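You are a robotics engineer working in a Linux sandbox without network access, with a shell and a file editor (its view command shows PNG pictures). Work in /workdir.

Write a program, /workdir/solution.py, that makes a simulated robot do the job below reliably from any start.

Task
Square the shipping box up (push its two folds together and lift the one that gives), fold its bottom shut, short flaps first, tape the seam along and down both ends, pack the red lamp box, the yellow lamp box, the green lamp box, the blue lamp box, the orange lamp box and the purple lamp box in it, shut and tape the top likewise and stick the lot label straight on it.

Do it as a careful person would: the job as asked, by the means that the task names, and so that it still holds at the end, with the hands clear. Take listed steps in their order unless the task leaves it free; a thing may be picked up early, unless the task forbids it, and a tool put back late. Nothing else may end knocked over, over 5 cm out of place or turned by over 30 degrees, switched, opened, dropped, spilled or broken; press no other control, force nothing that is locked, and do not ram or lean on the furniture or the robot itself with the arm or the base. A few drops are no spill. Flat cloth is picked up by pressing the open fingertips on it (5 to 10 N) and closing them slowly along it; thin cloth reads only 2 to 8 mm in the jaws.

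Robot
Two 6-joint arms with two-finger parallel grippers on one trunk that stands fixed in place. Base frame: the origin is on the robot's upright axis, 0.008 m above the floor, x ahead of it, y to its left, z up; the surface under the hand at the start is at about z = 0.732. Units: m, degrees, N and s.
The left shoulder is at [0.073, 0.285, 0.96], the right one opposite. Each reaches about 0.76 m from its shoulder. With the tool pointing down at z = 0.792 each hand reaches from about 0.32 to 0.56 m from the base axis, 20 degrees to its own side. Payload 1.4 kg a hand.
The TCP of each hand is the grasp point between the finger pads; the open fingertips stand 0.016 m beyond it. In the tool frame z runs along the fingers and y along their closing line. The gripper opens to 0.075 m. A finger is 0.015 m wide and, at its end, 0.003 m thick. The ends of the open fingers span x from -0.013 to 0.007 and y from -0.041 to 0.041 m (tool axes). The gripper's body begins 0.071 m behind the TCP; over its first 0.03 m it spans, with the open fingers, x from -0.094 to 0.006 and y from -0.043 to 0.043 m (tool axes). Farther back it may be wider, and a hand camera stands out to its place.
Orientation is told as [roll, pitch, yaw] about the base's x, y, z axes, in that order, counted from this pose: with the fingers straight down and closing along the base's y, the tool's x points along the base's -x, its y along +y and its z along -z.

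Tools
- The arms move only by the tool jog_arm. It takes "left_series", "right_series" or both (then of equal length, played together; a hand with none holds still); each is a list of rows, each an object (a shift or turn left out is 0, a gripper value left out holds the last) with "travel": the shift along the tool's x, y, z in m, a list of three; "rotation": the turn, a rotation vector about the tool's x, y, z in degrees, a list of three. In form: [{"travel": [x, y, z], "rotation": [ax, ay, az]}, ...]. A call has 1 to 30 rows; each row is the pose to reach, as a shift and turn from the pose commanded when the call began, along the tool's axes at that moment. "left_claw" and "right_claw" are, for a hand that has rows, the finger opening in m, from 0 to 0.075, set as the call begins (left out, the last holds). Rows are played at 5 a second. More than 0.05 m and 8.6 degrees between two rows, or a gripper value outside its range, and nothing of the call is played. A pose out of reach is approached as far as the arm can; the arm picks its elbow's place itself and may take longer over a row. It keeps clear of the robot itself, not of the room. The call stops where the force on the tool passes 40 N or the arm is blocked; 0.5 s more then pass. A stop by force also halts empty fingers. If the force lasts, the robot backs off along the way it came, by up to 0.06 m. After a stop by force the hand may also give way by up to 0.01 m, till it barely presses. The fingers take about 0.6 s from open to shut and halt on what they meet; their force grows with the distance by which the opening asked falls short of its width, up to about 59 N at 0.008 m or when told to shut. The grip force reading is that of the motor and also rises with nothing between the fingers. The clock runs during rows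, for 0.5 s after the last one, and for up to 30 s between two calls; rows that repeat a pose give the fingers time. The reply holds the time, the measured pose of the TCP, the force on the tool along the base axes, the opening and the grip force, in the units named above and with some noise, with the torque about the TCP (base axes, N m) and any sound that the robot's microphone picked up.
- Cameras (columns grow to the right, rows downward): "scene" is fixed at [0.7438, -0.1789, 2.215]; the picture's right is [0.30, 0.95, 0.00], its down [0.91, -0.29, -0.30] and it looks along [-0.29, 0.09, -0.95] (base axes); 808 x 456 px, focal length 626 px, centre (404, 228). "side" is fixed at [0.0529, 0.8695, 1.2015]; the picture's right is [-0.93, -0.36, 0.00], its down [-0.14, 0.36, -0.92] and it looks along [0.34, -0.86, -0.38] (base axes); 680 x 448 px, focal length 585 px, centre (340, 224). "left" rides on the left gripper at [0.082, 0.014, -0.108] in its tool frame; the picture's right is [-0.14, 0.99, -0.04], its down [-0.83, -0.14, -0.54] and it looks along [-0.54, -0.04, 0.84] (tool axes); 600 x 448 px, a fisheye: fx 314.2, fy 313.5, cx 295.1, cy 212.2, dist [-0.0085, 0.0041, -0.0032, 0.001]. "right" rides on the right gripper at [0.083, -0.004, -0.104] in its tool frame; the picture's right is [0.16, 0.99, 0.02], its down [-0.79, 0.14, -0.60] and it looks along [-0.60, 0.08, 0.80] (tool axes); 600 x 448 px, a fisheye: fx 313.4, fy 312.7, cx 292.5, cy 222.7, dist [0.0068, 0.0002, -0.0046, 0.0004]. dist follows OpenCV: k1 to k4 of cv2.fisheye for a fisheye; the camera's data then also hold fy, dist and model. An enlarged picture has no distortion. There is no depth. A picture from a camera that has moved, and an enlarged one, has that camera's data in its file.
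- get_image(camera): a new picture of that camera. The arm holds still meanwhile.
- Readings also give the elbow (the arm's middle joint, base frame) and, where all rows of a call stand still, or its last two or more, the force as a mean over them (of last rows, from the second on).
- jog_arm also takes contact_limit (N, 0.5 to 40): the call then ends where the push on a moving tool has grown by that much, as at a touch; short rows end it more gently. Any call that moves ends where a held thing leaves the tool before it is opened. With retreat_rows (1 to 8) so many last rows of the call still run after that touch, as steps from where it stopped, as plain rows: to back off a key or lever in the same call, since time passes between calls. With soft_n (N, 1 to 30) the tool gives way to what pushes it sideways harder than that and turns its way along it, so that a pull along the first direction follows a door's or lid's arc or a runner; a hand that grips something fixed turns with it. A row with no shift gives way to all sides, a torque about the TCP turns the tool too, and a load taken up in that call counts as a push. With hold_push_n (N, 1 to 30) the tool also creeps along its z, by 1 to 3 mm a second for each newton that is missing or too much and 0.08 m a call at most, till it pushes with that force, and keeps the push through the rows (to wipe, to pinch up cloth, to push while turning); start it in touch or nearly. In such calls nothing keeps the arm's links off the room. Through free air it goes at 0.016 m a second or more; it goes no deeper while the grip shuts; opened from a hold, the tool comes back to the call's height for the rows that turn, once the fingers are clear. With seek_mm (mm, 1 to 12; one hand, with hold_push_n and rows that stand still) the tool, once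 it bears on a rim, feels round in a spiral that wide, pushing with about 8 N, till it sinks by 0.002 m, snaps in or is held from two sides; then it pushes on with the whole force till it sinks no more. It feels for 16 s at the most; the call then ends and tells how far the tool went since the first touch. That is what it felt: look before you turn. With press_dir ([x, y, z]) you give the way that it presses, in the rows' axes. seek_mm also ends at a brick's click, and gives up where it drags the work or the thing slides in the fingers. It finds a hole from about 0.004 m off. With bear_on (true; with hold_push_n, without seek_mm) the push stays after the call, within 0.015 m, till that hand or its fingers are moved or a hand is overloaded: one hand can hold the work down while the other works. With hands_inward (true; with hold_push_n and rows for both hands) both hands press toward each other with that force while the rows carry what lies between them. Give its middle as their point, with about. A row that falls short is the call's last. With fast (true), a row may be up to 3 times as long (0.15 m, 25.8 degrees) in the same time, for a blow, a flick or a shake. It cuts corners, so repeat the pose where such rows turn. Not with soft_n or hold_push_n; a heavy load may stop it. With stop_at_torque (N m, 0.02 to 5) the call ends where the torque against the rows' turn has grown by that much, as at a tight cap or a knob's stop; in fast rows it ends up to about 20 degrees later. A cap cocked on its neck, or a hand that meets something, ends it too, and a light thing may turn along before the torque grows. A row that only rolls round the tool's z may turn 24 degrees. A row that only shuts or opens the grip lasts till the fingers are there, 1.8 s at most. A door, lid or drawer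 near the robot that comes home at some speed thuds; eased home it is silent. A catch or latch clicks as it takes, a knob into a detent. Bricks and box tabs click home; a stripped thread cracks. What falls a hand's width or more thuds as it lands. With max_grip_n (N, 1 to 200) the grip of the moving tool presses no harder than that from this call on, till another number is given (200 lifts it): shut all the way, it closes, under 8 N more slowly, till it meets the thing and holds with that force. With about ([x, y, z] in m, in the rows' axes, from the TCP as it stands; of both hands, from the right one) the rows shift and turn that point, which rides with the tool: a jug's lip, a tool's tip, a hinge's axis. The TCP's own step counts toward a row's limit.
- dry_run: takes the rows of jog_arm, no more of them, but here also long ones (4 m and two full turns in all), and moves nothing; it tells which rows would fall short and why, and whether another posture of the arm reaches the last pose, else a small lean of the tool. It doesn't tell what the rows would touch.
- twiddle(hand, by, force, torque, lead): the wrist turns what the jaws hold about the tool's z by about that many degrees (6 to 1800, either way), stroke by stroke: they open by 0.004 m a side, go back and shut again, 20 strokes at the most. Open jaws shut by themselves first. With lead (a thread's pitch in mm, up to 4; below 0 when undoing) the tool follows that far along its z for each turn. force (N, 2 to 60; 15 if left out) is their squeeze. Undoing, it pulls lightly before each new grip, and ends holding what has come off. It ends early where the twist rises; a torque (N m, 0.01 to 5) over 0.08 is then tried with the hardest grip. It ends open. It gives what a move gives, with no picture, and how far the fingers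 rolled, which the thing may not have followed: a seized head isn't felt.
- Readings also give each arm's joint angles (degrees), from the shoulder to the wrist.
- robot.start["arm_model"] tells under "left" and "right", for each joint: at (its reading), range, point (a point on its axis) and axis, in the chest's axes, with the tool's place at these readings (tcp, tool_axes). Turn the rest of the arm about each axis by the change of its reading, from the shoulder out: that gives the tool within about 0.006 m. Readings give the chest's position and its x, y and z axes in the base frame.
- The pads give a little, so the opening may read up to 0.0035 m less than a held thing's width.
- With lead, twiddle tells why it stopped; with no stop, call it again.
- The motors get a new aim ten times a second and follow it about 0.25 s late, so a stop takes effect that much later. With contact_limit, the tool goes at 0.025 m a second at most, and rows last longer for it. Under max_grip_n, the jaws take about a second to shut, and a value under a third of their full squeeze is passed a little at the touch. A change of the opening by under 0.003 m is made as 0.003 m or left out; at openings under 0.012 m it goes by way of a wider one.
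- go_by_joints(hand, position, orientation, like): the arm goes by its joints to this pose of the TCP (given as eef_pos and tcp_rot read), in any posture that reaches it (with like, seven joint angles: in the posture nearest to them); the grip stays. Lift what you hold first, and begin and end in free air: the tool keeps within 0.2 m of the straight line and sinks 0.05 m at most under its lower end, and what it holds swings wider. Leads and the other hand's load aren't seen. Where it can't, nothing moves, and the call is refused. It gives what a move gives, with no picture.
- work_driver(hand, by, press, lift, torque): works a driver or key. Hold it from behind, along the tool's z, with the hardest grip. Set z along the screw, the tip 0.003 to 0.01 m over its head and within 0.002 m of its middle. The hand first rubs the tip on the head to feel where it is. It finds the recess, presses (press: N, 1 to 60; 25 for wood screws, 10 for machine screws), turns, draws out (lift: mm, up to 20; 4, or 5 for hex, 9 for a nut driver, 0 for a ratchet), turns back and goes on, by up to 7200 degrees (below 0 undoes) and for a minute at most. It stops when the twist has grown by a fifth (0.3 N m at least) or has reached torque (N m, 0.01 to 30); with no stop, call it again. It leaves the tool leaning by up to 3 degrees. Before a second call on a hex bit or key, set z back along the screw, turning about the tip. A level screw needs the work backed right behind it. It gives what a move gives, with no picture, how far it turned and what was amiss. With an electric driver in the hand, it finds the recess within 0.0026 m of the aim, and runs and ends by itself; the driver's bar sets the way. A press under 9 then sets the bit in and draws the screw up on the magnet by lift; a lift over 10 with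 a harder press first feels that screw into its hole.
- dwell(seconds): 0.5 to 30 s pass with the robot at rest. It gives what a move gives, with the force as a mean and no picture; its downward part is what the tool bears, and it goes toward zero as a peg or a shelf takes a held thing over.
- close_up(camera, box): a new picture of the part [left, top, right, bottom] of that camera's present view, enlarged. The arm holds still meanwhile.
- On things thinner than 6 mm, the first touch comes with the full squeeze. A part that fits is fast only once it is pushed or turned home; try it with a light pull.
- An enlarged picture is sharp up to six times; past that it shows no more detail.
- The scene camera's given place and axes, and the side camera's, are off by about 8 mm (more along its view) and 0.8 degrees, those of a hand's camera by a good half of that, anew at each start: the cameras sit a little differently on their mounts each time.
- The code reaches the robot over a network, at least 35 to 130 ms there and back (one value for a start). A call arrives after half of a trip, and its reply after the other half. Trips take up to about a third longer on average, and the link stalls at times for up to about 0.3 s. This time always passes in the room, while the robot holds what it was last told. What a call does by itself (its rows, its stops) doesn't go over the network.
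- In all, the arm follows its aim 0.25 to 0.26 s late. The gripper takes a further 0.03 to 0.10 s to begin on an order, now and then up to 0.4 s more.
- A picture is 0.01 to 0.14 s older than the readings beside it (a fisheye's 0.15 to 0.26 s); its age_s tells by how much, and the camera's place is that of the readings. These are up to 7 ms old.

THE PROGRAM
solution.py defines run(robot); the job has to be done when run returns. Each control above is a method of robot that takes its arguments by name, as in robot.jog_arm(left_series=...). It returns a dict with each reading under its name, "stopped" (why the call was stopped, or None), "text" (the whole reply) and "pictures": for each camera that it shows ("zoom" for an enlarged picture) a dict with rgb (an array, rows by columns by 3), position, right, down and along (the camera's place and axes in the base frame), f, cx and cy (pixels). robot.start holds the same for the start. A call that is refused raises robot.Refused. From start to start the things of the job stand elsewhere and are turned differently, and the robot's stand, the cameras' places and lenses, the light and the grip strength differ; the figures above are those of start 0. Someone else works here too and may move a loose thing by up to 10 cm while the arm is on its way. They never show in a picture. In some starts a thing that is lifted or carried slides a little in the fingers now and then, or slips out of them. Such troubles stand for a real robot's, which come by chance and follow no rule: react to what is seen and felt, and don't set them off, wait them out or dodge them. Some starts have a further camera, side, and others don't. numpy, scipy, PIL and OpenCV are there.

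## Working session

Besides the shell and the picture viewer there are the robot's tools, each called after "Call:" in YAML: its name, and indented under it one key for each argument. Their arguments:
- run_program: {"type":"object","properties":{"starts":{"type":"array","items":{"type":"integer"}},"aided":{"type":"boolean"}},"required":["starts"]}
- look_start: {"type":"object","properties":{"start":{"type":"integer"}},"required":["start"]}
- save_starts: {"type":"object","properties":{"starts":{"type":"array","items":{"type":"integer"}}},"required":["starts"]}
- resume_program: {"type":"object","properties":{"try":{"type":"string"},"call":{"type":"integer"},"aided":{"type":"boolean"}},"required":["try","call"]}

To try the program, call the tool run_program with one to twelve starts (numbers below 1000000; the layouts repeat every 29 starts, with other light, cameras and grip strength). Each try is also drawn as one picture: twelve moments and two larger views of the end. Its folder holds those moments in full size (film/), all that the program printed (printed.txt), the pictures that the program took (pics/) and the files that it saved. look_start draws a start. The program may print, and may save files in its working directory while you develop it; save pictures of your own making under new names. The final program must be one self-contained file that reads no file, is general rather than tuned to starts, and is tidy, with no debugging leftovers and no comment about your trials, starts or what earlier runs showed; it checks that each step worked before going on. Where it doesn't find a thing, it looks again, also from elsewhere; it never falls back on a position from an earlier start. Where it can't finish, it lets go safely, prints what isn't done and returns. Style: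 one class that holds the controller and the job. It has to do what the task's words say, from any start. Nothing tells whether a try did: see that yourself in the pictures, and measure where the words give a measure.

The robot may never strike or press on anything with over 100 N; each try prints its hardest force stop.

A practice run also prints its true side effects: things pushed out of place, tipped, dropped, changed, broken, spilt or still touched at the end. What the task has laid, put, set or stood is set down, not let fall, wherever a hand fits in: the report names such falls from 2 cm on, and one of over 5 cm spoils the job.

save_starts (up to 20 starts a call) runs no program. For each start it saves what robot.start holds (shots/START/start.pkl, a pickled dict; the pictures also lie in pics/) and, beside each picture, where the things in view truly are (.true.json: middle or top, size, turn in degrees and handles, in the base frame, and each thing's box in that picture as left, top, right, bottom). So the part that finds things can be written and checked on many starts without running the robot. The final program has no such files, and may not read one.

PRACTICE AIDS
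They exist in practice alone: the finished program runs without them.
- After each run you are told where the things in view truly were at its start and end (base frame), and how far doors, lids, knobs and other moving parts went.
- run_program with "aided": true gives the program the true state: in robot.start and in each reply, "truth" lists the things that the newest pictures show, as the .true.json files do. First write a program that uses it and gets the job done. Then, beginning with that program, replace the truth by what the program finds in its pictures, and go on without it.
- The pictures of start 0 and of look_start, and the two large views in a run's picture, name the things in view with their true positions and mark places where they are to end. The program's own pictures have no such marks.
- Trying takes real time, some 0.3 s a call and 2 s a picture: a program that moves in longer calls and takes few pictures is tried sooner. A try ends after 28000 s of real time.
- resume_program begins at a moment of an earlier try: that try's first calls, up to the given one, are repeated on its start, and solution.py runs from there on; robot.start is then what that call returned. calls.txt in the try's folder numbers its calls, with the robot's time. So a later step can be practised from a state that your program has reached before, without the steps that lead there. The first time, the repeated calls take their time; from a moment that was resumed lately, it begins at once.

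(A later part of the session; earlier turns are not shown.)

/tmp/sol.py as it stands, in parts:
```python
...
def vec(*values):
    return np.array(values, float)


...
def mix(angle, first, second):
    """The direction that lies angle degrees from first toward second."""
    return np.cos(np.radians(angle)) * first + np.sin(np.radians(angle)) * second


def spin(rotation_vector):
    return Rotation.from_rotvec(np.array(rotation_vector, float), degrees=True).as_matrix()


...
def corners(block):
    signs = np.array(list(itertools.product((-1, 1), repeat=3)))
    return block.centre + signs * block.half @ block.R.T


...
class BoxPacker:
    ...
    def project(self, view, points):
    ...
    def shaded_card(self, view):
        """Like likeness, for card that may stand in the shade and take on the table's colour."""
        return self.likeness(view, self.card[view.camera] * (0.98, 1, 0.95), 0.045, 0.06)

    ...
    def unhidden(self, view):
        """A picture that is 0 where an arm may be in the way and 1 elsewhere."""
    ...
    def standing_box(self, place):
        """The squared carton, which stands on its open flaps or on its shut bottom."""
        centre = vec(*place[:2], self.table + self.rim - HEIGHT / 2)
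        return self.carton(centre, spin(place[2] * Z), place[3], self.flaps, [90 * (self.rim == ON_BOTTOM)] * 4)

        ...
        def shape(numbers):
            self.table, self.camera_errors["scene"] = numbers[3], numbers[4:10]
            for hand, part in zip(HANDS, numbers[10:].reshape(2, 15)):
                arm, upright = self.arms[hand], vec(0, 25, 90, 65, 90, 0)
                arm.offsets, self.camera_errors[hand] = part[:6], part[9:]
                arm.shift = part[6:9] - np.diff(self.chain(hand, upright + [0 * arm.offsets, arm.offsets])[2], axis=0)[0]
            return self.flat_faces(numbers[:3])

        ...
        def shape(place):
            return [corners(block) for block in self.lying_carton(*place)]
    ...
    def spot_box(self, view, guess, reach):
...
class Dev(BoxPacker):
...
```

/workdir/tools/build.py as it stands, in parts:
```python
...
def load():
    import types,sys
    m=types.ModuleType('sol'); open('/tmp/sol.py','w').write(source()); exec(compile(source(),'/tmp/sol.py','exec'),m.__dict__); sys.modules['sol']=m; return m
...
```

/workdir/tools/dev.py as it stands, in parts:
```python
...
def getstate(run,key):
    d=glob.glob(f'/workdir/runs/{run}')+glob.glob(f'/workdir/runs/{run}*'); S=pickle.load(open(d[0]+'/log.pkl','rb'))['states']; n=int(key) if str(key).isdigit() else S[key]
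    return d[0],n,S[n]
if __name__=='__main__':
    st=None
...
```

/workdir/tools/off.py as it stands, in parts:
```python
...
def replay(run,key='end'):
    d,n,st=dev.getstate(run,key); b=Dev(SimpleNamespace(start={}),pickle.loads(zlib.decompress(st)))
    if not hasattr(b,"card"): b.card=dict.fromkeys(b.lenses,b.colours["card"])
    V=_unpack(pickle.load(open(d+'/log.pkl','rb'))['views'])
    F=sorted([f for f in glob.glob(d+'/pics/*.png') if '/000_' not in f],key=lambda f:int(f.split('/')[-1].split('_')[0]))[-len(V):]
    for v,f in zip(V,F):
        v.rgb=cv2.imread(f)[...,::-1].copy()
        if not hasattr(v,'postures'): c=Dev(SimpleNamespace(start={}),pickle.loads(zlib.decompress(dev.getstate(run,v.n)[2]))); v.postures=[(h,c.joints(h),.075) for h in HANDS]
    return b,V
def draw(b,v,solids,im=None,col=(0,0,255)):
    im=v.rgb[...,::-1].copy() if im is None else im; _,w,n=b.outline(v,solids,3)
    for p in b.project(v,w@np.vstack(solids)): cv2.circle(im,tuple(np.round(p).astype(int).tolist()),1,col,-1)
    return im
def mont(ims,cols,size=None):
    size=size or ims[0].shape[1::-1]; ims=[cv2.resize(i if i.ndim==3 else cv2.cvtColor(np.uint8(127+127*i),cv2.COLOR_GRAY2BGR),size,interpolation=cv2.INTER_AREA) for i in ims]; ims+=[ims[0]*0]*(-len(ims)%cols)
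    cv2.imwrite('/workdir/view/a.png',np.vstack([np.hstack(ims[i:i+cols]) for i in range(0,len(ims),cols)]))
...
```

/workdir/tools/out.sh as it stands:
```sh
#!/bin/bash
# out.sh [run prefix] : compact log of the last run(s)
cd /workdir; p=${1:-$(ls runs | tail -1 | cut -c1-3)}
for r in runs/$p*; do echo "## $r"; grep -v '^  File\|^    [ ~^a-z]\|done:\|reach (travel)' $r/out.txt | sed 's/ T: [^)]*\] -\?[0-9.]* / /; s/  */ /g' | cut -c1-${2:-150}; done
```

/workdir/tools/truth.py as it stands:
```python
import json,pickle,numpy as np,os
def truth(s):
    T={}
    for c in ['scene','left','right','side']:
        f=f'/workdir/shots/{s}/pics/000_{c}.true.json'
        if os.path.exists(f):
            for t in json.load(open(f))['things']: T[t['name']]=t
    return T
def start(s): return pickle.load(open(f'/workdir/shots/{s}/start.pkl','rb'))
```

Call:
run_program:
  starts: [0,1,2,4,7,9]
  aided: true

```text
start 0: the program ran to its end; ended at 749 s after 376 calls; force stops 0; side effects: none; picture: runs/104_start0/film.png
truly, at the start (base frame, m): shipping box middle [0.376, 0.024, 0.733], turned -95.0 degrees; red lamp box middle [0.451, -0.425, 0.774], turned 109.0 degrees; shipping box inside top [0.327, 0.028, 0.81], turned -95.0 degrees; yellow lamp box middle [0.371, -0.567, 0.774], turned -118.0 degrees; green lamp box middle [0.291, -0.366, 0.774], turned -100.0 degrees; blue lamp box middle [0.374, -0.293, 0.774], turned -75.0 degrees; orange lamp box middle [0.566, -0.272, 0.774], turned 73.0 degrees; purple lamp box middle [0.455, -0.336, 0.774], turned -155.0 degrees; lot label middle [0.386, 0.468, 0.806], turned -91.0 degrees; shipping box front bottom flap middle [0.283, 0.032, 0.733], turned to 0.0 degrees (shut 90.0,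 open 0.0); shipping box left bottom flap middle [0.289, 0.066, 0.74], turned to 0.0 degrees (shut 90.0, open 0.0); shipping box back bottom flap middle [0.271, -0.118, 0.742], turned to 0.0 degrees (shut 90.0, open 0.0); shipping box left wall middle [0.379, 0.059, 0.74], turned to 2.0 degrees (shut 90.0, open 0.0); shipping box back wall middle [0.364, -0.125, 0.742], turned to 178.0 degrees (shut 90.0, open 0.0); shipping box right bottom flap middle [0.272, -0.153, 0.736], turned to -0.0 degrees (shut 90.0, open 0.0); shipping box right wall middle [0.361, -0.16, 0.736], turned to 2.0 degrees (shut 90.0, open 0.0)
truly, at the end (base frame, m): shipping box middle [0.608, -0.115, 0.789], turned -69.0 degrees; red lamp box middle [0.555, -0.065, 0.781], turned 21.0 degrees; shipping box inside top [0.536, -0.142, 0.739], turned -69.0 degrees; yellow lamp box middle [0.603, -0.19, 0.781], turned 21.0 degrees; green lamp box middle [0.579, -0.127, 0.778], turned -69.0 degrees; blue lamp box middle [0.497, -0.088, 0.781], turned 111.0 degrees; orange lamp box middle [0.544, -0.213, 0.781], turned -70.0 degrees; purple lamp box middle [0.519, -0.15, 0.778], turned -69.0 degrees; lot label middle [0.386, 0.468, 0.806], turned -91.0 degrees; shipping box left top flap middle [0.506, -0.06, 0.872], turned to 33.6 degrees (shut 90.0, open 0.0); shipping box back top flap middle [0.466, -0.175, 0.883], turned to -1.4 degrees (shut 90.0, open 0.0); shipping box front top flap middle [0.608, -0.115, 0.883], turned to -0.2 degrees (shut 90.0, open 0.0); shipping box left wall middle [0.498, -0.04, 0.789], turned to 87.4 degrees (shut 90.0, open 0.0); shipping box back wall middle [0.466, -0.175, 0.789], turned to 92.6 degrees (shut 90.0, open 0.0); shipping box right top flap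 middle [0.565, -0.223, 0.865], turned to 50.2 degrees (shut 90.0, open 0.0); shipping box left bottom flap middle [0.513, -0.076, 0.737], turned to 89.8 degrees (shut 90.0, open 0.0)
truly, parts that move: shipping box front bottom flap turns from 90 (shut) to 0 (open) degrees: 0 at the start, -13.5 to 90.3 on the way, 90.1 at the end; shipping box left bottom flap turns from 90 (shut) to 0 (open) degrees: 0 at the start, 0 to 112.8 on the way, 89.8 at the end; shipping box back bottom flap turns from 90 (shut) to 0 (open) degrees: 0 at the start, -10.2 to 90.3 on the way, 90.1 at the end; shipping box left wall turns from 90 (shut) to 0 (open) degrees: 2 at the start, 2 to 135 on the way, 87.4 at the end; shipping box back wall turns from 90 (shut) to 0 (open) degrees: 178 at the start, 45 to 178 on the way, 92.6 at the end; shipping box right bottom flap turns from 90 (shut) to 0 (open) degrees: -0 at the start, -0 to 110.8 on the way, 89.8 at the end; shipping box right wall turns from 90 (shut) to 0 (open) degrees: 2 at the start, 2 to 135 on the way, 87.4 at the end; shipping box back top flap turns from 90 (shut) to 0 (open) degrees: 0 at the start, -1.4 to 1.1 on the way, -1.4 at the end

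start 1: the program ran to its end; ended at 879 s after 443 calls; force stops 0; side effects: purple lamp box was let fall 3 cm into its place; picture: runs/104_start1/film.png
truly, at the start (base frame, m): shipping box middle [0.448, 0.016, 0.74], turned -78.0 degrees; red lamp box middle [0.44, -0.463, 0.78], turned -162.0 degrees; shipping box inside top [0.399, 0.007, 0.816], turned -78.0 degrees; yellow lamp box middle [0.415, -0.3, 0.78], turned 118.0 degrees; green lamp box middle [0.693, -0.321, 0.78], turned -69.0 degrees; blue lamp box middle [0.608, -0.332, 0.78], turned 47.0 degrees; orange lamp box middle [0.518, -0.373, 0.78], turned -122.0 degrees; purple lamp box middle [0.526, -0.454, 0.78], turned 157.0 degrees; lot label middle [0.416, 0.466, 0.813], turned -91.0 degrees; shipping box left bottom flap middle [0.353, 0.033, 0.746], turned to 0.0 degrees (shut 90.0, open 0.0); shipping box front bottom flap middle [0.356, -0.002, 0.74], turned to 0.0 degrees (shut 90.0, open 0.0); shipping box left wall middle [0.441, 0.051, 0.746], turned to 2.0 degrees (shut 90.0, open 0.0); shipping box back bottom flap middle [0.386, -0.149, 0.749], turned to 0.0 degrees (shut 90.0, open 0.0); shipping box right bottom flap middle [0.397, -0.183, 0.742], turned to -0.0 degrees (shut 90.0, open 0.0); shipping box back wall middle [0.478, -0.13, 0.749], turned to 178.0 degrees (shut 90.0, open 0.0); shipping box left top flap middle [0.529, 0.069, 0.746], turned to 0.0 degrees (shut 90.0, open 0.0)
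truly, at the end (base frame, m): shipping box middle [0.592, -0.107, 0.795], turned -72.0 degrees; red lamp box middle [0.539, -0.049, 0.787], turned 91.0 degrees; shipping box inside top [0.519, -0.131, 0.746], turned -72.0 degrees; yellow lamp box middle [0.584, -0.191, 0.787], turned -72.0 degrees; green lamp box middle [0.559, -0.114, 0.783], turned 110.0 degrees; blue lamp box middle [0.482, -0.057, 0.787], turned 21.0 degrees; orange lamp box middle [0.529, -0.219, 0.787], turned 104.0 degrees; purple lamp box middle [0.507, -0.135, 0.769], turned 21.0 degrees; lot label middle [0.416, 0.466, 0.813], turned -91.0 degrees; shipping box left top flap middle [0.492, -0.048, 0.879], turned to 33.5 degrees (shut 90.0, open 0.0); shipping box back top flap middle [0.448, -0.162, 0.889], turned to -0.8 degrees (shut 90.0, open 0.0); shipping box front top flap middle [0.592, -0.107, 0.889], turned to -0.5 degrees (shut 90.0, open 0.0); shipping box left wall middle [0.485, -0.028, 0.795], turned to 87.4 degrees (shut 90.0, open 0.0); shipping box back wall middle [0.448, -0.162, 0.795], turned to 92.6 degrees (shut 90.0, open 0.0); shipping box right top flap middle [0.544, -0.211, 0.869], turned to 54.8 degrees (shut 90.0, open 0.0); shipping box left bottom flap middle [0.499, -0.064, 0.743], turned to 89.7 degrees (shut 90.0, open 0.0)
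truly, parts that move: shipping box left bottom flap turns from 90 (shut) to 0 (open) degrees: 0 at the start, 0 to 107.6 on the way, 89.7 at the end; shipping box front bottom flap turns from 90 (shut) to 0 (open) degrees: 0 at the start, -4.4 to 90.3 on the way, 90.1 at the end; shipping box left wall turns from 90 (shut) to 0 (open) degrees: 2 at the start, 2 to 135 on the way, 87.4 at the end; shipping box back bottom flap turns from 90 (shut) to 0 (open) degrees: 0 at the start, -5.7 to 90.3 on the way, 90 at the end; shipping box right bottom flap turns from 90 (shut) to 0 (open) degrees: -0 at the start, -0 to 110.3 on the way, 89.8 at the end; shipping box back wall turns from 90 (shut) to 0 (open) degrees: 178 at the start, 45 to 178 on the way, 92.6 at the end; shipping box left top flap turns from 90 (shut) to 0 (open) degrees: 0 at the start, -1.4 to 33.5 on the way, 33.5 at the end; shipping box front top flap turns from 90 (shut) to 0 (open) degrees: 0 at the start, -1.7 to 1.2 on the way, -0.5 at the end

start 2: the program ran to its end; ended at 384 s after 190 calls; force stops 0; side effects: small carton back bottom is still touched; sc gun is still touched; small carton front bottom is still touched; picture: runs/104_start2/film.png
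truly, at the start (base frame, m): shipping box middle [0.429, 0.145, 0.745], turned -77.0 degrees; red lamp box middle [0.451, -0.41, 0.785], turned 179.0 degrees; shipping box inside top [0.38, 0.134, 0.822], turned -77.0 degrees; yellow lamp box middle [0.359, -0.21, 0.785], turned 90.0 degrees; green lamp box middle [0.455, -0.294, 0.785], turned -42.0 degrees; blue lamp box middle [0.486, -0.196, 0.785], turned 94.0 degrees; orange lamp box middle [0.569, -0.193, 0.785], turned -45.0 degrees; purple lamp box middle [0.582, -0.324, 0.785], turned -174.0 degrees; lot label middle [0.554, 0.525, 0.818], turned -90.0 degrees; shipping box front bottom flap middle [0.337, 0.125, 0.745], turned to 0.0 degrees (shut 90.0, open 0.0); shipping box left bottom flap middle [0.333, 0.16, 0.752], turned to 0.0 degrees (shut 90.0, open 0.0); shipping box back bottom flap middle [0.371, -0.022, 0.754], turned to 0.0 degrees (shut 90.0, open 0.0); shipping box right bottom flap middle [0.382, -0.055, 0.748], turned to -0.0 degrees (shut 90.0, open 0.0); shipping box left wall middle [0.421, 0.18, 0.752], turned to 2.0 degrees (shut 90.0, open 0.0); shipping box back wall middle [0.462, -0.001, 0.754], turned to 178.0 degrees (shut 90.0, open 0.0); shipping box right wall middle [0.47, -0.035, 0.748], turned to 2.0 degrees (shut 90.0, open 0.0)
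truly, at the end (base frame, m): shipping box middle [0.339, 0.021, 0.875], turned -75.0 degrees; red lamp box middle [0.451, -0.41, 0.785], turned 179.0 degrees; shipping box inside top [0.413, 0.041, 0.924], turned -75.0 degrees; yellow lamp box middle [0.359, -0.21, 0.785], turned 90.0 degrees; green lamp box middle [0.455, -0.294, 0.785], turned -42.0 degrees; blue lamp box middle [0.486, -0.196, 0.785], turned 94.0 degrees; orange lamp box middle [0.569, -0.193, 0.785], turned -45.0 degrees; purple lamp box middle [0.582, -0.324, 0.785], turned -174.0 degrees; lot label middle [0.554, 0.525, 0.818], turned -90.0 degrees; shipping box back bottom flap middle [0.452, 0.045, 0.93], turned to 90.3 degrees (shut 90.0, open 0.0); shipping box front bottom flap middle [0.376, 0.031, 0.932], turned to 88.5 degrees (shut 90.0, open 0.0); shipping box right bottom flap middle [0.434, -0.033, 0.927], turned to 90.0 degrees (shut 90.0, open 0.0); blue tape gun middle [0.452, -0.119, 1.047], turned -76.0 degrees; shipping box left bottom flap middle [0.393, 0.109, 0.927], turned to 90.0 degrees (shut 90.0, open 0.0); shipping box back wall middle [0.489, 0.055, 0.875], turned to 92.6 degrees (shut 90.0, open 0.0); shipping box right wall middle [0.443, -0.07, 0.875], turned to 87.4 degrees (shut 90.0, open 0.0)
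truly, parts that move: shipping box front bottom flap turns from 90 (shut) to 0 (open) degrees: 0 at the start, -6.4 to 90.3 on the way, 88.5 at the end; shipping box left bottom flap turns from 90 (shut) to 0 (open) degrees: 0 at the start, 0 to 109.6 on the way, 90 at the end; shipping box back bottom flap turns from 90 (shut) to 0 (open) degrees: 0 at the start, -6 to 90.3 on the way, 90.3 at the end; shipping box right bottom flap turns from 90 (shut) to 0 (open) degrees: -0 at the start, -0.1 to 110.4 on the way, 90 at the end; shipping box left wall turns from 90 (shut) to 0 (open) degrees: 2 at the start, 2 to 135 on the way, 87.4 at the end; shipping box back wall turns from 90 (shut) to 0 (open) degrees: 178 at the start, 45 to 178 on the way, 92.6 at the end; shipping box right wall turns from 90 (shut) to 0 (open) degrees: 2 at the start, 2 to 91.6 on the way, 87.4 at the end; shipping box left top flap turns from 90 (shut) to 0 (open) degrees: 0 at the start, 0 to 0.8 on the way, 0.8 at the end

start 4: the program ran to its end; ended at 297 s after 154 calls; force stops 0; side effects: none; picture: runs/104_start4/film.png
truly, at the start (base frame, m): red lamp box middle [0.634, -0.303, 0.788], turned 45.0 degrees; shipping box inside top [0.464, 0.133, 0.824], turned -106.0 degrees; yellow lamp box middle [0.554, -0.217, 0.788], turned 139.0 degrees; green lamp box middle [0.428, -0.367, 0.788], turned 16.0 degrees; blue lamp box middle [0.517, -0.28, 0.788], turned -49.0 degrees; orange lamp box middle [0.439, -0.18, 0.788], turned 75.0 degrees; purple lamp box middle [0.609, -0.391, 0.788], turned -122.0 degrees; lot label middle [0.504, 0.481, 0.821], turned -62.0 degrees; shipping box back bottom flap middle [0.38, 0.001, 0.757], turned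 to 0.0 degrees (shut 90.0, open 0.0); shipping box right bottom flap middle [0.374, -0.034, 0.75], turned to -0.0 degrees (shut 90.0, open 0.0); shipping box front bottom flap middle [0.421, 0.145, 0.747], turned to 0.0 degrees (shut 90.0, open 0.0); shipping box back wall middle [0.47, -0.025, 0.757], turned to 178.0 degrees (shut 90.0, open 0.0); shipping box left bottom flap middle [0.434, 0.178, 0.754], turned to 0.0 degrees (shut 90.0, open 0.0); shipping box right wall middle [0.46, -0.059, 0.75], turned to 2.0 degrees (shut 90.0, open 0.0); shipping box left wall middle [0.521, 0.153, 0.754], turned to 2.0 degrees (shut 90.0, open 0.0); shipping box back top flap middle [0.56, -0.051, 0.757], turned to 0.0 degrees (shut 90.0, open 0.0)
truly, at the end (base frame, m): red lamp box middle [0.634, -0.303, 0.788], turned 45.0 degrees; shipping box inside top [0.48, 0.114, 0.824], turned -97.0 degrees; yellow lamp box middle [0.555, -0.217, 0.788], turned 139.0 degrees; green lamp box middle [0.428, -0.367, 0.788], turned 16.0 degrees; blue lamp box middle [0.517, -0.28, 0.788], turned -49.0 degrees; orange lamp box middle [0.439, -0.18, 0.788], turned 75.0 degrees; purple lamp box middle [0.609, -0.391, 0.788], turned -122.0 degrees; lot label middle [0.504, 0.481, 0.821], turned -62.0 degrees; shipping box left bottom flap middle [0.444, 0.154, 0.754], turned to 0.0 degrees (shut 90.0, open 0.0); blue tape gun middle [0.38, 0.445, 0.775], turned -74.0 degrees; shipping box left wall middle [0.533, 0.143, 0.754], turned to 2.0 degrees (shut 90.0, open 0.0); shipping box front bottom flap middle [0.436, 0.12, 0.747], turned to 0.0 degrees (shut 90.0, open 0.0); shipping box left top flap middle [0.623, 0.131, 0.754], turned to 0.0 degrees (shut 90.0, open 0.0); label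 feeder middle [0.538, 0.499, 0.783], turned -62.0 degrees; shipping box front top flap middle [0.622, 0.096, 0.747], turned to 0.0 degrees (shut 90.0, open 0.0); shipping box back bottom flap middle [0.417, -0.029, 0.757], turned to 0.0 degrees (shut 90.0, open 0.0)
truly, parts that move: shipping box back bottom flap turns from 90 (shut) to 0 (open) degrees: 0 at the start, 0 to 0 on the way, 0 at the end; shipping box right bottom flap turns from 90 (shut) to 0 (open) degrees: -0 at the start, -0 to -0 on the way, 0 at the end; shipping box front bottom flap turns from 90 (shut) to 0 (open) degrees: 0 at the start, 0 to 0 on the way, 0 at the end; shipping box back wall turns from 90 (shut) to 0 (open) degrees: 178 at the start, 178 to 178 on the way, 178 at the end; shipping box left bottom flap turns from 90 (shut) to 0 (open) degrees: 0 at the start, 0 to 0 on the way, 0 at the end; shipping box right wall turns from 90 (shut) to 0 (open) degrees: 2 at the start, 2 to 2 on the way, 2 at the end; shipping box left wall turns from 90 (shut) to 0 (open) degrees: 2 at the start, 2 to 2 on the way, 2 at the end; shipping box back top flap turns from 90 (shut) to 0 (open) degrees: 0 at the start, 0 to 0 on the way, 0 at the end

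start 7: the program ran to its end; ended at 389 s after 192 calls; force stops 0; side effects: sc gun is still touched; picture: runs/104_start7/film.png
truly, at the start (base frame, m): red lamp box middle [0.494, -0.196, 0.789], turned -7.0 degrees; shipping box inside top [0.446, 0.123, 0.825], turned -89.0 degrees; yellow lamp box middle [0.41, -0.208, 0.789], turned -167.0 degrees; green lamp box middle [0.49, -0.315, 0.789], turned 150.0 degrees; blue lamp box middle [0.579, -0.222, 0.789], turned -10.0 degrees; orange lamp box middle [0.455, -0.453, 0.789], turned 172.0 degrees; purple lamp box middle [0.586, -0.322, 0.789], turned -108.0 degrees; lot label middle [0.403, 0.465, 0.821], turned -85.0 degrees; shipping box back bottom flap middle [0.403, -0.027, 0.757], turned to 0.0 degrees (shut 90.0, open 0.0); shipping box front bottom flap middle [0.402, 0.123, 0.748], turned to 0.0 degrees (shut 90.0, open 0.0); shipping box left bottom flap middle [0.405, 0.158, 0.755], turned to 0.0 degrees (shut 90.0, open 0.0); shipping box right bottom flap middle [0.408, -0.062, 0.751], turned to -0.0 degrees (shut 90.0, open 0.0); shipping box back wall middle [0.497, -0.026, 0.757], turned to 178.0 degrees (shut 90.0, open 0.0); shipping box left wall middle [0.495, 0.159, 0.755], turned to 2.0 degrees (shut 90.0, open 0.0); shipping box back top flap middle [0.591, -0.025, 0.757], turned to 0.0 degrees (shut 90.0, open 0.0); shipping box front top flap middle [0.59, 0.125, 0.748], turned to 0.0 degrees (shut 90.0, open 0.0)
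truly, at the end (base frame, m): shipping box middle [0.342, 0.04, 0.878], turned -75.0 degrees; red lamp box middle [0.494, -0.196, 0.789], turned -7.0 degrees; shipping box inside top [0.416, 0.06, 0.927], turned -75.0 degrees; yellow lamp box middle [0.41, -0.208, 0.789], turned -167.0 degrees; green lamp box middle [0.49, -0.315, 0.789], turned 150.0 degrees; blue lamp box middle [0.579, -0.222, 0.789], turned -10.0 degrees; orange lamp box middle [0.455, -0.453, 0.789], turned 172.0 degrees; purple lamp box middle [0.586, -0.322, 0.789], turned -108.0 degrees; lot label middle [0.403, 0.465, 0.821], turned -85.0 degrees; shipping box front bottom flap middle [0.379, 0.05, 0.933], turned to 90.3 degrees (shut 90.0, open 0.0); blue tape gun middle [0.442, -0.05, 1.095], turned -70.0 degrees; shipping box left bottom flap middle [0.396, 0.128, 0.929], turned to 90.0 degrees (shut 90.0, open 0.0); shipping box right bottom flap middle [0.438, -0.014, 0.929], turned to 90.0 degrees (shut 90.0, open 0.0); shipping box back bottom flap middle [0.455, 0.064, 0.933], turned to 90.3 degrees (shut 90.0, open 0.0); shipping box front top flap middle [0.344, 0.041, 0.784], turned to 3.0 degrees (shut 90.0, open 0.0); shipping box left wall middle [0.388, 0.165, 0.878], turned to 87.4 degrees (shut 90.0, open 0.0)
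truly, parts that move: shipping box back bottom flap turns from 90 (shut) to 0 (open) degrees: 0 at the start, -6.3 to 90.3 on the way, 90.3 at the end; shipping box front bottom flap turns from 90 (shut) to 0 (open) degrees: 0 at the start, -6.8 to 90.3 on the way, 90.3 at the end; shipping box left bottom flap turns from 90 (shut) to 0 (open) degrees: 0 at the start, 0 to 110 on the way, 90 at the end; shipping box right bottom flap turns from 90 (shut) to 0 (open) degrees: -0 at the start, -0 to 107.3 on the way, 90 at the end; shipping box back wall turns from 90 (shut) to 0 (open) degrees: 178 at the start, 45 to 178 on the way, 92.6 at the end; shipping box left wall turns from 90 (shut) to 0 (open) degrees: 2 at the start, 2 to 135 on the way, 87.4 at the end; shipping box back top flap turns from 90 (shut) to 0 (open) degrees: 0 at the start, -1 to 1.8 on the way, 1.8 at the end; shipping box front top flap turns from 90 (shut) to 0 (open) degrees: 0 at the start, -0.4 to 3 on the way, 3 at the end

start 9: the program ran to its end; ended at 387 s after 186 calls; force stops 0; side effects: small carton back bottom is still touched; sc gun is still touched; small carton front bottom is still touched; picture: runs/104_start9/film.png
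truly, at the start (base frame, m): shipping box middle [0.418, 0.145, 0.733], turned -81.0 degrees; red lamp box middle [0.509, -0.266, 0.775], turned 134.0 degrees; shipping box inside top [0.369, 0.137, 0.81], turned -81.0 degrees; yellow lamp box middle [0.475, -0.203, 0.775], turned -90.0 degrees; green lamp box middle [0.56, -0.38, 0.775], turned -119.0 degrees; blue lamp box middle [0.39, -0.312, 0.775], turned 142.0 degrees; orange lamp box middle [0.37, -0.236, 0.775], turned 73.0 degrees; purple lamp box middle [0.366, -0.42, 0.775], turned 151.0 degrees; lot label middle [0.544, 0.537, 0.806], turned -80.0 degrees; shipping box back bottom flap middle [0.348, -0.018, 0.742], turned to 0.0 degrees (shut 90.0, open 0.0); shipping box front bottom flap middle [0.325, 0.13, 0.733], turned to 0.0 degrees (shut 90.0, open 0.0); shipping box left bottom flap middle [0.323, 0.166, 0.74], turned to 0.0 degrees (shut 90.0, open 0.0); shipping box back wall middle [0.441, -0.003, 0.742], turned to 178.0 degrees (shut 90.0, open 0.0); shipping box left wall middle [0.412, 0.18, 0.74], turned to 2.0 degrees (shut 90.0, open 0.0); shipping box back top flap middle [0.534, 0.011, 0.742], turned to 0.0 degrees (shut 90.0, open 0.0); shipping box front top flap middle [0.51, 0.16, 0.733], turned to 0.0 degrees (shut 90.0, open 0.0)
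truly, at the end (base frame, m): shipping box middle [0.343, 0.04, 0.863], turned -72.0 degrees; red lamp box middle [0.509, -0.266, 0.775], turned 134.0 degrees; shipping box inside top [0.416, 0.064, 0.912], turned -72.0 degrees; yellow lamp box middle [0.475, -0.203, 0.775], turned -90.0 degrees; green lamp box middle [0.56, -0.38, 0.775], turned -119.0 degrees; blue lamp box middle [0.39, -0.312, 0.775], turned 142.0 degrees; orange lamp box middle [0.37, -0.236, 0.775], turned 73.0 degrees; purple lamp box middle [0.366, -0.42, 0.775], turned 151.0 degrees; lot label middle [0.544, 0.537, 0.806], turned -80.0 degrees; shipping box back bottom flap middle [0.455, 0.069, 0.918], turned to 90.3 degrees (shut 90.0, open 0.0); shipping box front bottom flap middle [0.379, 0.052, 0.92], turned to 88.6 degrees (shut 90.0, open 0.0); shipping box right bottom flap middle [0.441, -0.009, 0.915], turned to 90.0 degrees (shut 90.0, open 0.0); blue tape gun middle [0.446, -0.072, 1.06], turned -77.0 degrees; shipping box left bottom flap middle [0.393, 0.13, 0.915], turned to 90.0 degrees (shut 90.0, open 0.0); shipping box back wall middle [0.491, 0.081, 0.863], turned to 92.6 degrees (shut 90.0, open 0.0); shipping box right wall middle [0.451, -0.046, 0.863], turned to 87.4 degrees (shut 90.0, open 0.0)
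truly, parts that move: shipping box back bottom flap turns from 90 (shut) to 0 (open) degrees: 0 at the start, -7 to 90.3 on the way, 90.3 at the end; shipping box front bottom flap turns from 90 (shut) to 0 (open) degrees: 0 at the start, -5.1 to 90.3 on the way, 88.6 at the end; shipping box left bottom flap turns from 90 (shut) to 0 (open) degrees: 0 at the start, 0 to 114.7 on the way, 90 at the end; shipping box back wall turns from 90 (shut) to 0 (open) degrees: 178 at the start, 45 to 178 on the way, 92.6 at the end; shipping box left wall turns from 90 (shut) to 0 (open) degrees: 2 at the start, 2 to 135 on the way, 87.4 at the end; shipping box back top flap turns from 90 (shut) to 0 (open) degrees: 0 at the start, 0 to 0 on the way, 0 at the end; shipping box front top flap turns from 90 (shut) to 0 (open) degrees: 0 at the start, 0 to 1.4 on the way, 1.4 at the end; shipping box left top flap turns from 90 (shut) to 0 (open) degrees: 0 at the start, 0 to 0.1 on the way, 0.1 at the end
```

```bash
cd /workdir; cat > tools/sum.sh <<'E'
#!/bin/bash
# sum.sh [run prefix]: one line per start: last step done and the reason for the abort
cd /workdir; p=${1:-$(ls runs | tail -1 | cut -c1-3)}
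for r in runs/$p*; do echo "${r#runs/} $(grep '^== ' $r/out.txt | tail -2 | tr '\n' ' ') stops:$(grep -c '!!.*\(stopped\|out of reach\)' $r/out.txt) $(grep -o ', in [a-z_]*$' $r/out.txt | cut -c6- | tr '\n' '>') $(grep '^[A-Za-z]*Error' $r/out.txt | cut -c1-150)"; done
E
bash tools/sum.sh
```

```text
104_start0 == [349] t=691.6 s14 == [376] t=748.7 end  stops:1 run>main>shut_flaps>expect> RuntimeError: the left flap doesn't fold
104_start1 == [413] t=808.0 s14 == [443] t=879.1 end  stops:1 run>main>shut_flaps>expect> RuntimeError: the left flap doesn't fold
104_start2 == [172] t=355.4 s5 == [190] t=384.2 end  stops:1 move>move>play>expect> RuntimeError: a move was cut short: out of reach
104_start4 == [90] t=142.0 s2 == [154] t=296.7 end  stops:0 run>main>square_up>locate> RuntimeError: the carton isn't to be seen
104_start7 == [165] t=343.8 s5 == [192] t=388.6 end  stops:1 move>move>play>expect> RuntimeError: a move was cut short: out of reach
104_start9 == [165] t=351.9 s5 == [186] t=386.9 end  stops:0 run>main>tape>roll_on_wall>unroll>expect> RuntimeError: the tape doesn't stick on the end
```

```bash
cd /workdir; for n in 2 7 9; do bash tools/out.sh 104_start$n 170 | sed -n '/ s4$/,/ABORT/p'; done
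```

```text
== [142] t=280.5 s4
 box [ 0.4157 0.0483 -75.4689 86.5187] 0.9
 box [ 0.4173 0.0498 -76.5418 87.5551] 0.89
 miss left [6. 0. 1.]
 [146] (0, 56, 0, 0) 90 in [0.417, 0.054, 0.924] th [87.5, 92.5] bb=-1 bt=0 fb=0 ft=0 rb=110
 box [ 0.417 0.0522 -77.0371 87.5918] 0.93
 box [ 0.4169 0.0494 -76.3515 87.3427] 0.93
 miss right [-8. -1. 3.]
 [152] (0, 56, 0, 56) 90 in [0.417, 0.053, 0.924] th [87.4, 92.6] bb=-1 fb=0 lb=109 lt=0 rb=56
[153] reach -15.1 right [48. 63. 14. 85. 93. 39.]
 box [ 0.4175 0.0457 -76.3717 87.2492] 0.93
 box [ 0.4169 0.0425 -76.256 87.3639] 0.93
 miss right [-1. 1. 1.]
 [157] (0, 90, 0, 90) 90 in [0.418, 0.046, 0.924] th [87.4, 92.6] bb=-1 fb=-1 lb=91 lt=0 rb=100
 box [ 0.4175 0.0406 -76.4129 88.3017] 0.85
 miss left [-2. 2. 5.]
 [160] (0, 90, 40, 90) 90 in [0.418, 0.046, 0.924] th [87.4, 92.6] bb=42 fb=-4 lb=91 lt=0 rb=99
 box [ 0.406 0.0362 -73.2552 86.0398] 0.8
 miss left [-5. 14. 10.]
 [163] (0, 90, 90, 90) 90 in [0.406, 0.04, 0.924] th [87.4, 92.6] bb=68 fb=-1 lb=87 lt=0 rb=89
 box [ 0.4083 0.0369 -74.7162 87.1639] 0.68
 box [ 0.4071 0.0366 -73.7449 86.7006] 0.98
 miss left [ -4. -15. 3.]
 [170] (90, 90, 90, 90) 90 in [0.405, 0.039, 0.924] th [87.4, 92.6] bb=90 fb=90 lb=90 rb=90
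== [172] t=355.4 s5
 box [ 0.409 0.0368 -74.8004 87.2092] 0.98
 box [ 0.4095 0.0371 -74.6028 87.1186] 0.87
 seat [-0.0001 0.0001 0.0001 -0.098 -1.8272 0.4344] 0.72
[189] !! left hand out of reach, approached as far as the arm can: row 6 (row 6: the arm would meet the other arm; short by 0.012 m and 0.0 degrees)
ABORT work
== [135] t=265.5 s4
 box [ 0.4201 0.056 -73.8656 83.9895] 0.65
 box [ 0.421 0.0578 -73.1077 84.7878] 0.7
 miss left [ 6. -0. 2.]
 [139] (0, 56, 0, 0) 90 in [0.421, 0.063, 0.927] th [92.1] bb=0 bt=0 fb=0 ft=1 lb=0 rb=107
 box [ 0.419 0.0633 -73.3378 85.9435] 0.74
 box [ 0.4213 0.0568 -74.1165 90.7694] 0.71
 miss right [-10. 1. 4.]
 [145] (0, 56, 0, 56) 90 in [0.422, 0.065, 0.927] th [87.4, 92.6] bb=0 fb=0 lb=110 lt=0 rb=54
[146] reach -15.1 right [49. 62. 14. 83. 91. 42.]
 box [ 0.4277 0.048 -74.7148 87.8115] 0.92
 box [ 0.4247 0.0578 -74.949 86.9043] 0.77
 miss right [ 2. -1. 0.]
 [150] (0, 90, 0, 90) 90 in [0.425, 0.064, 0.927] th [87.4, 92.6] bb=0 fb=-1 ft=0 lb=88 rb=100
 box [ 0.4248 0.058 -75.0428 86.2294] 0.96
 miss left [-1. -1. 2.]
 [153] (0, 90, 40, 90) 90 in [0.425, 0.064, 0.927] th [87.4, 92.6] bb=43 fb=-4 lb=88 rb=100
 box [ 0.412 0.054 -74.7127 86.8685] 0.59
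 miss left [-5. 14. 9.]
 [156] (0, 90, 90, 90) 90 in [0.412, 0.059, 0.927] th [87.4, 92.6] bb=66 fb=-1 lb=87 lt=0 rb=89
 box [ 0.4094 0.0534 -73.6455 86.4392] 0.47
 box [ 0.4204 0.0472 -76.4674 86.2082] 0.6
 miss left [ -4. -12. 1.]
 [163] (90, 90, 90, 90) 90 in [0.41, 0.059, 0.927] th [87.4, 92.6] bb=90 fb=90 lb=90 lt=0 rb=90
== [165] t=343.8 s5
 box [ 0.4136 0.0553 -74.7582 86.5111] 0.68
 box [ 0.416 0.0558 -74.6666 86.4325] 0.74
 seat [ 0. -0.0001 -0. 0.14 -0.8361 0.4243] 0.66
 press [-6. 1. -0.] [10. 1. -6.] 0
 press [-9. 1. -2.] [13. -0. -8.] 1
 press [-13. 1. -0.] [14. -0. -9.] 1
 rips 1 [-3. -4. -4.]
 rips 1 [ 2. -2. -2.]
[191] !! right hand out of reach, approached as far as the arm can: row 16 (row 16: the arm would meet the robot's body; short by 0.009 m and 0.0 degrees)
ABORT work
== [135] t=274.9 s4
 box [ 0.4124 0.0639 -74.3728 85.8029] 0.82
 box [ 0.4127 0.0675 -75.1723 88.0257] 0.67
 miss left [ 6. -1. 4.]
 [139] (0, 56, 0, 0) 90 in [0.413, 0.071, 0.913] th [87.7, 92.3] bb=-1 fb=0 ft=1 rb=108 rt=0
 box [ 0.413 0.07 -75.9653 86.7107] 0.82
[144] reach -12.4 right [49. 68. 14. 81. 90. 39.]
 box [ 0.4125 0.0678 -75.4866 87.9409] 0.65
 miss right [-6. -0. 1.]
 [145] (0, 56, 0, 56) 90 in [0.415, 0.071, 0.913] th [87.4, 92.6] bb=-1 fb=0 lb=114 lt=0 rb=55
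[146] reach -17.3 right [49. 64. 14. 84. 90. 38.]
 box [ 0.4126 0.0672 -75.4498 87.8347] 0.75
 box [ 0.4132 0.0619 -75.1873 87.8221] 0.77
 miss right [-1. -0. -0.]
 [150] (0, 90, 0, 90) 90 in [0.415, 0.066, 0.913] th [87.4, 92.6] bb=-1 fb=-1 lb=91 lt=0 rb=99
 box [ 0.4128 0.0636 -75.269 87.3063] 0.58
 miss left [-2. 4. 6.]
 [153] (0, 90, 40, 90) 90 in [0.416, 0.066, 0.913] th [87.4, 92.6] bb=37 fb=-3 lb=91 lt=0 rb=99
 box [ 0.4096 0.0582 -71.8392 86.1747] 0.44
 miss left [-3. 16. 11.]
 [156] (0, 90, 90, 90) 90 in [0.407, 0.061, 0.912] th [87.4, 92.6] bb=66 fb=-1 lb=87 lt=0 rb=89
 box [ 0.4101 0.0568 -71.9822 86.8874] 0.54
 box [ 0.4087 0.0595 -72.3042 86.0443] 0.68
 miss left [ -5. -16. 4.]
 [163] (90, 90, 90, 90) 90 in [0.408, 0.061, 0.912] th [87.4, 92.6] bb=90 fb=90 lb=90 rb=90
== [165] t=351.9 s5
 box [ 0.4097 0.0586 -72.3097 88.037 ] 0.71
 box [ 0.4135 0.0595 -72.1938 87.9097] 0.53
 seat [-0.0004 0.0001 0. -0.1031 -2.7884 -0.2992] 0.69
 press [-9. 2. -2.] [ 2. -2. -4.] 0
 press [-11. 2. -0.] [ 3. -2. -5.] 1
 press [-16. 2. -1.] [ 4. -2. -5.] 1
 rips 0 [-3. -2. 0.]
ABORT 1978, in run
```

```bash
cd /workdir && cat > /tmp/v1.py <<'E'
from off import *
ims=[]
for run,ns in (('104_start7',(146,160)),('104_start9',(156,176))):
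    b,V=replay(run)
    for n in ns:
        v=min((v for v in V if v.camera=='scene'),key=lambda v:abs(v.n-n)); c,_=replay(run,v.n); print(run,v.n,c.card['scene'])
        lk=c.shaded_card(v); pl=c.spot_box(v,c.places['box'],.07)
        pl=c.places['box'] if pl is None else pl
        ims+=[draw(c,v,[corners(k) for k in c.standing_box(pl)]),lk*c.unhidden(v)]
mont(ims,2,(700,395))
E
./py /tmp/v1.py
```

```text
104_start7 145 [174.7659 165.3403 141.0985]
104_start7 160 [174.7659 165.3403 141.0985]
104_start9 156 [186.9393 186.2495 148.7138]
104_start9 169 [186.9393 186.2495 148.7138]
```

View /workdir/view/a.png

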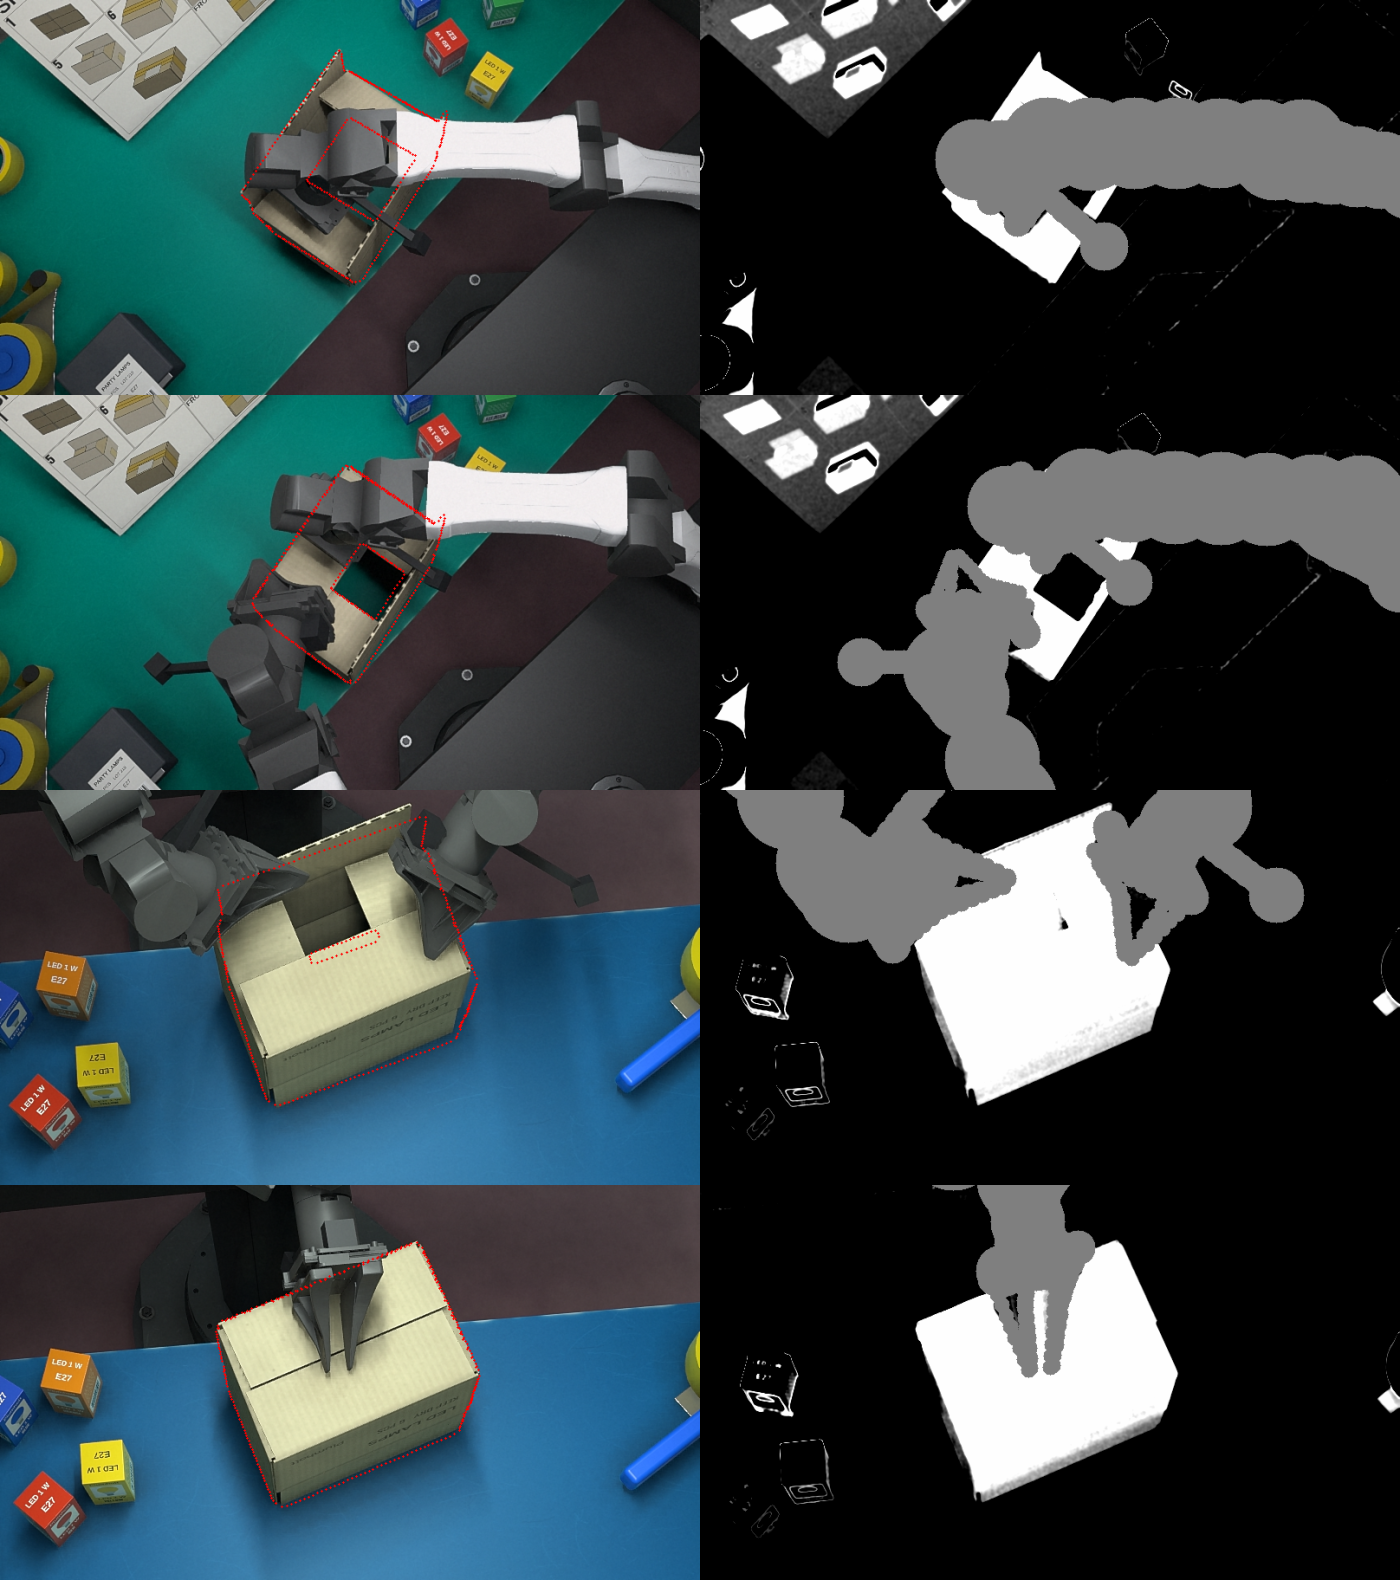

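```bash
cd /workdir && cat > tools/boxeval.py <<'E'
"""boxeval.py runs...: spot_box on all recorded box views against the truth"""
from off import *
def true_box(t):
    g=lambda k:np.array(t[k]['centre'][:2]) if k in t else None
    f,k,l,r=g('shipping box'),g('shipping box back wall'),g('shipping box left wall'),g('shipping box right wall')
    i=t.get('shipping box inside')
    if not i: return None
    c=(f+k)/2 if f is not None and k is not None else (l+r)/2 if l is not None and r is not None else None
    if c is None:
        w=[v['now'] for n,v in t.items() if 'wall' in n and 'back' not in n]+[180-v['now'] for n,v in t.items() if 'back wall' in n]+[87.5]
        c=np.array(i['top'][:2])+.077*np.cos(np.radians(w[0]))*mix(i['yaw'],X,Y)[:2]
    return vec(*c,i['yaw'])
def cases(run):
    b,V=replay(run); d=glob.glob(f'/workdir/runs/{run}')[0]; S=pickle.load(open(d+'/log.pkl','rb'))['states']
    for v in V:
        if v.camera!='scene': continue
        c=Dev(SimpleNamespace(start={}),pickle.loads(zlib.decompress(S[v.n])))
        if 'box' not in c.obstacles or v.truth.get('shipping box',{}).get('tilt',90) not in(89,90,91): continue
        px=c.project(v,vec(*c.places['box'][:2],c.table+.08))/v.rgb.shape[1::-1]
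        tb=true_box(v.truth)
        if np.abs(px-.5).max()<.1 and tb is not None: yield c,v,tb
if __name__=='__main__':
  for run in sys.argv[1:]:
    E=[];bad=[]
    for c,v,tb in cases(run):
        p=c.spot_box(v,c.places['box'],.07)
        if p is None: bad.append(f'{v.n}:None'); continue
        e=np.r_[1000*(p[:2]-tb[:2])@spin(tb[2]*Z)[:2,:2],p[2]-tb[2]]; E.append(np.r_[e,v.n])
    E=np.array(E); m=np.median(E[:,:3],0); D=E[:,:3]-m
    bad+=['%d:%d,%d,%d'%(e[3],*d.round()) for e,d in zip(E,D) if np.abs(d*(1,1,2)).max()>4]
    print(run,len(E),'bias',m.round(1),'rms',np.sqrt((D**2).mean(0)).round(1),*bad,flush=True)
E
cat > tools/be.sh <<'E'
#!/bin/bash
cd /workdir; export OMP_NUM_THREADS=1 OPENBLAS_NUM_THREADS=1
(cd runs; ls -d "$@") | xargs -P2 -n1 ./py tools/boxeval.py 2>&1 | sort | cut -c1-250
E
time bash tools/be.sh 104_start{0,1,2,7,9} 095_start6 093_start6
```

```text
093_start6 5 bias [ 0.5 -0.7  0.3] rms [0.8 0.7 0.4]
095_start6 15 bias [ 2.8  0.8 -0. ] rms [1.4 0.4 0.2]
104_start0 34 bias [-1.3 -3.9  0. ] rms [5.  1.3 0.5] 193:None 168:-1,-4,2 357:-13,0,0 359:-13,0,0 361:-13,1,0 364:-12,0,0 366:-12,0,0 368:-4,0,-1
104_start1 35 bias [ 0.   0.5 -0.3] rms [12.6  0.7  0.2] 156:None 159:None 135:6,1,0 248:-24,0,0 265:6,0,0 328:-5,0,0 375:-15,0,0 393:-31,0,1 417:-22,0,0 420:-22,0,0 422:-24,1,0 426:-24,0,0 428:-22,0,0 431:-18,0,0 433:-18,0,0 435:-14,-1,0 438:-10,0,0
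104_start2 13 bias [ 0.4 -1.1  0.5] rms [0.7 1.8 0.5] 167:0,4,0
104_start7 12 bias [ 1.9 -1.7  0.3] rms [3.4 2.5 0.6] 160:None 148:7,0,0 163:9,9,-2
104_start9 12 bias [ 0.1 -1.6 -0.3] rms [0.9 1.4 0.2] 156:None
real	0m19.634s
user	0m32.239s
sys	0m2.029s
```

```bash
cd /workdir && cat > /tmp/v1.py <<'E'
from boxeval import *
ims=[]
for a in sys.argv[1:]:
    run,ns=a.split(':')
    for c,v,tb in cases(run):
        if str(v.n) not in ns.split(','): continue
        lk=c.shaded_card(v); pl=c.spot_box(v,c.places['box'],.07)
        pl=c.places['box'] if pl is None else pl
        ims+=[draw(c,v,[corners(k) for k in c.standing_box(pl)]),lk*c.unhidden(v)]
h,w=ims[0].shape[:2]
mont([i[:,i.shape[1]//2-i.shape[0]//2:i.shape[1]//2+i.shape[0]//2] for i in ims],4,(450,450))
E
./py /tmp/v1.py 104_start0:193,357 104_start1:135,248,393,428
```

```text
(no output)
```

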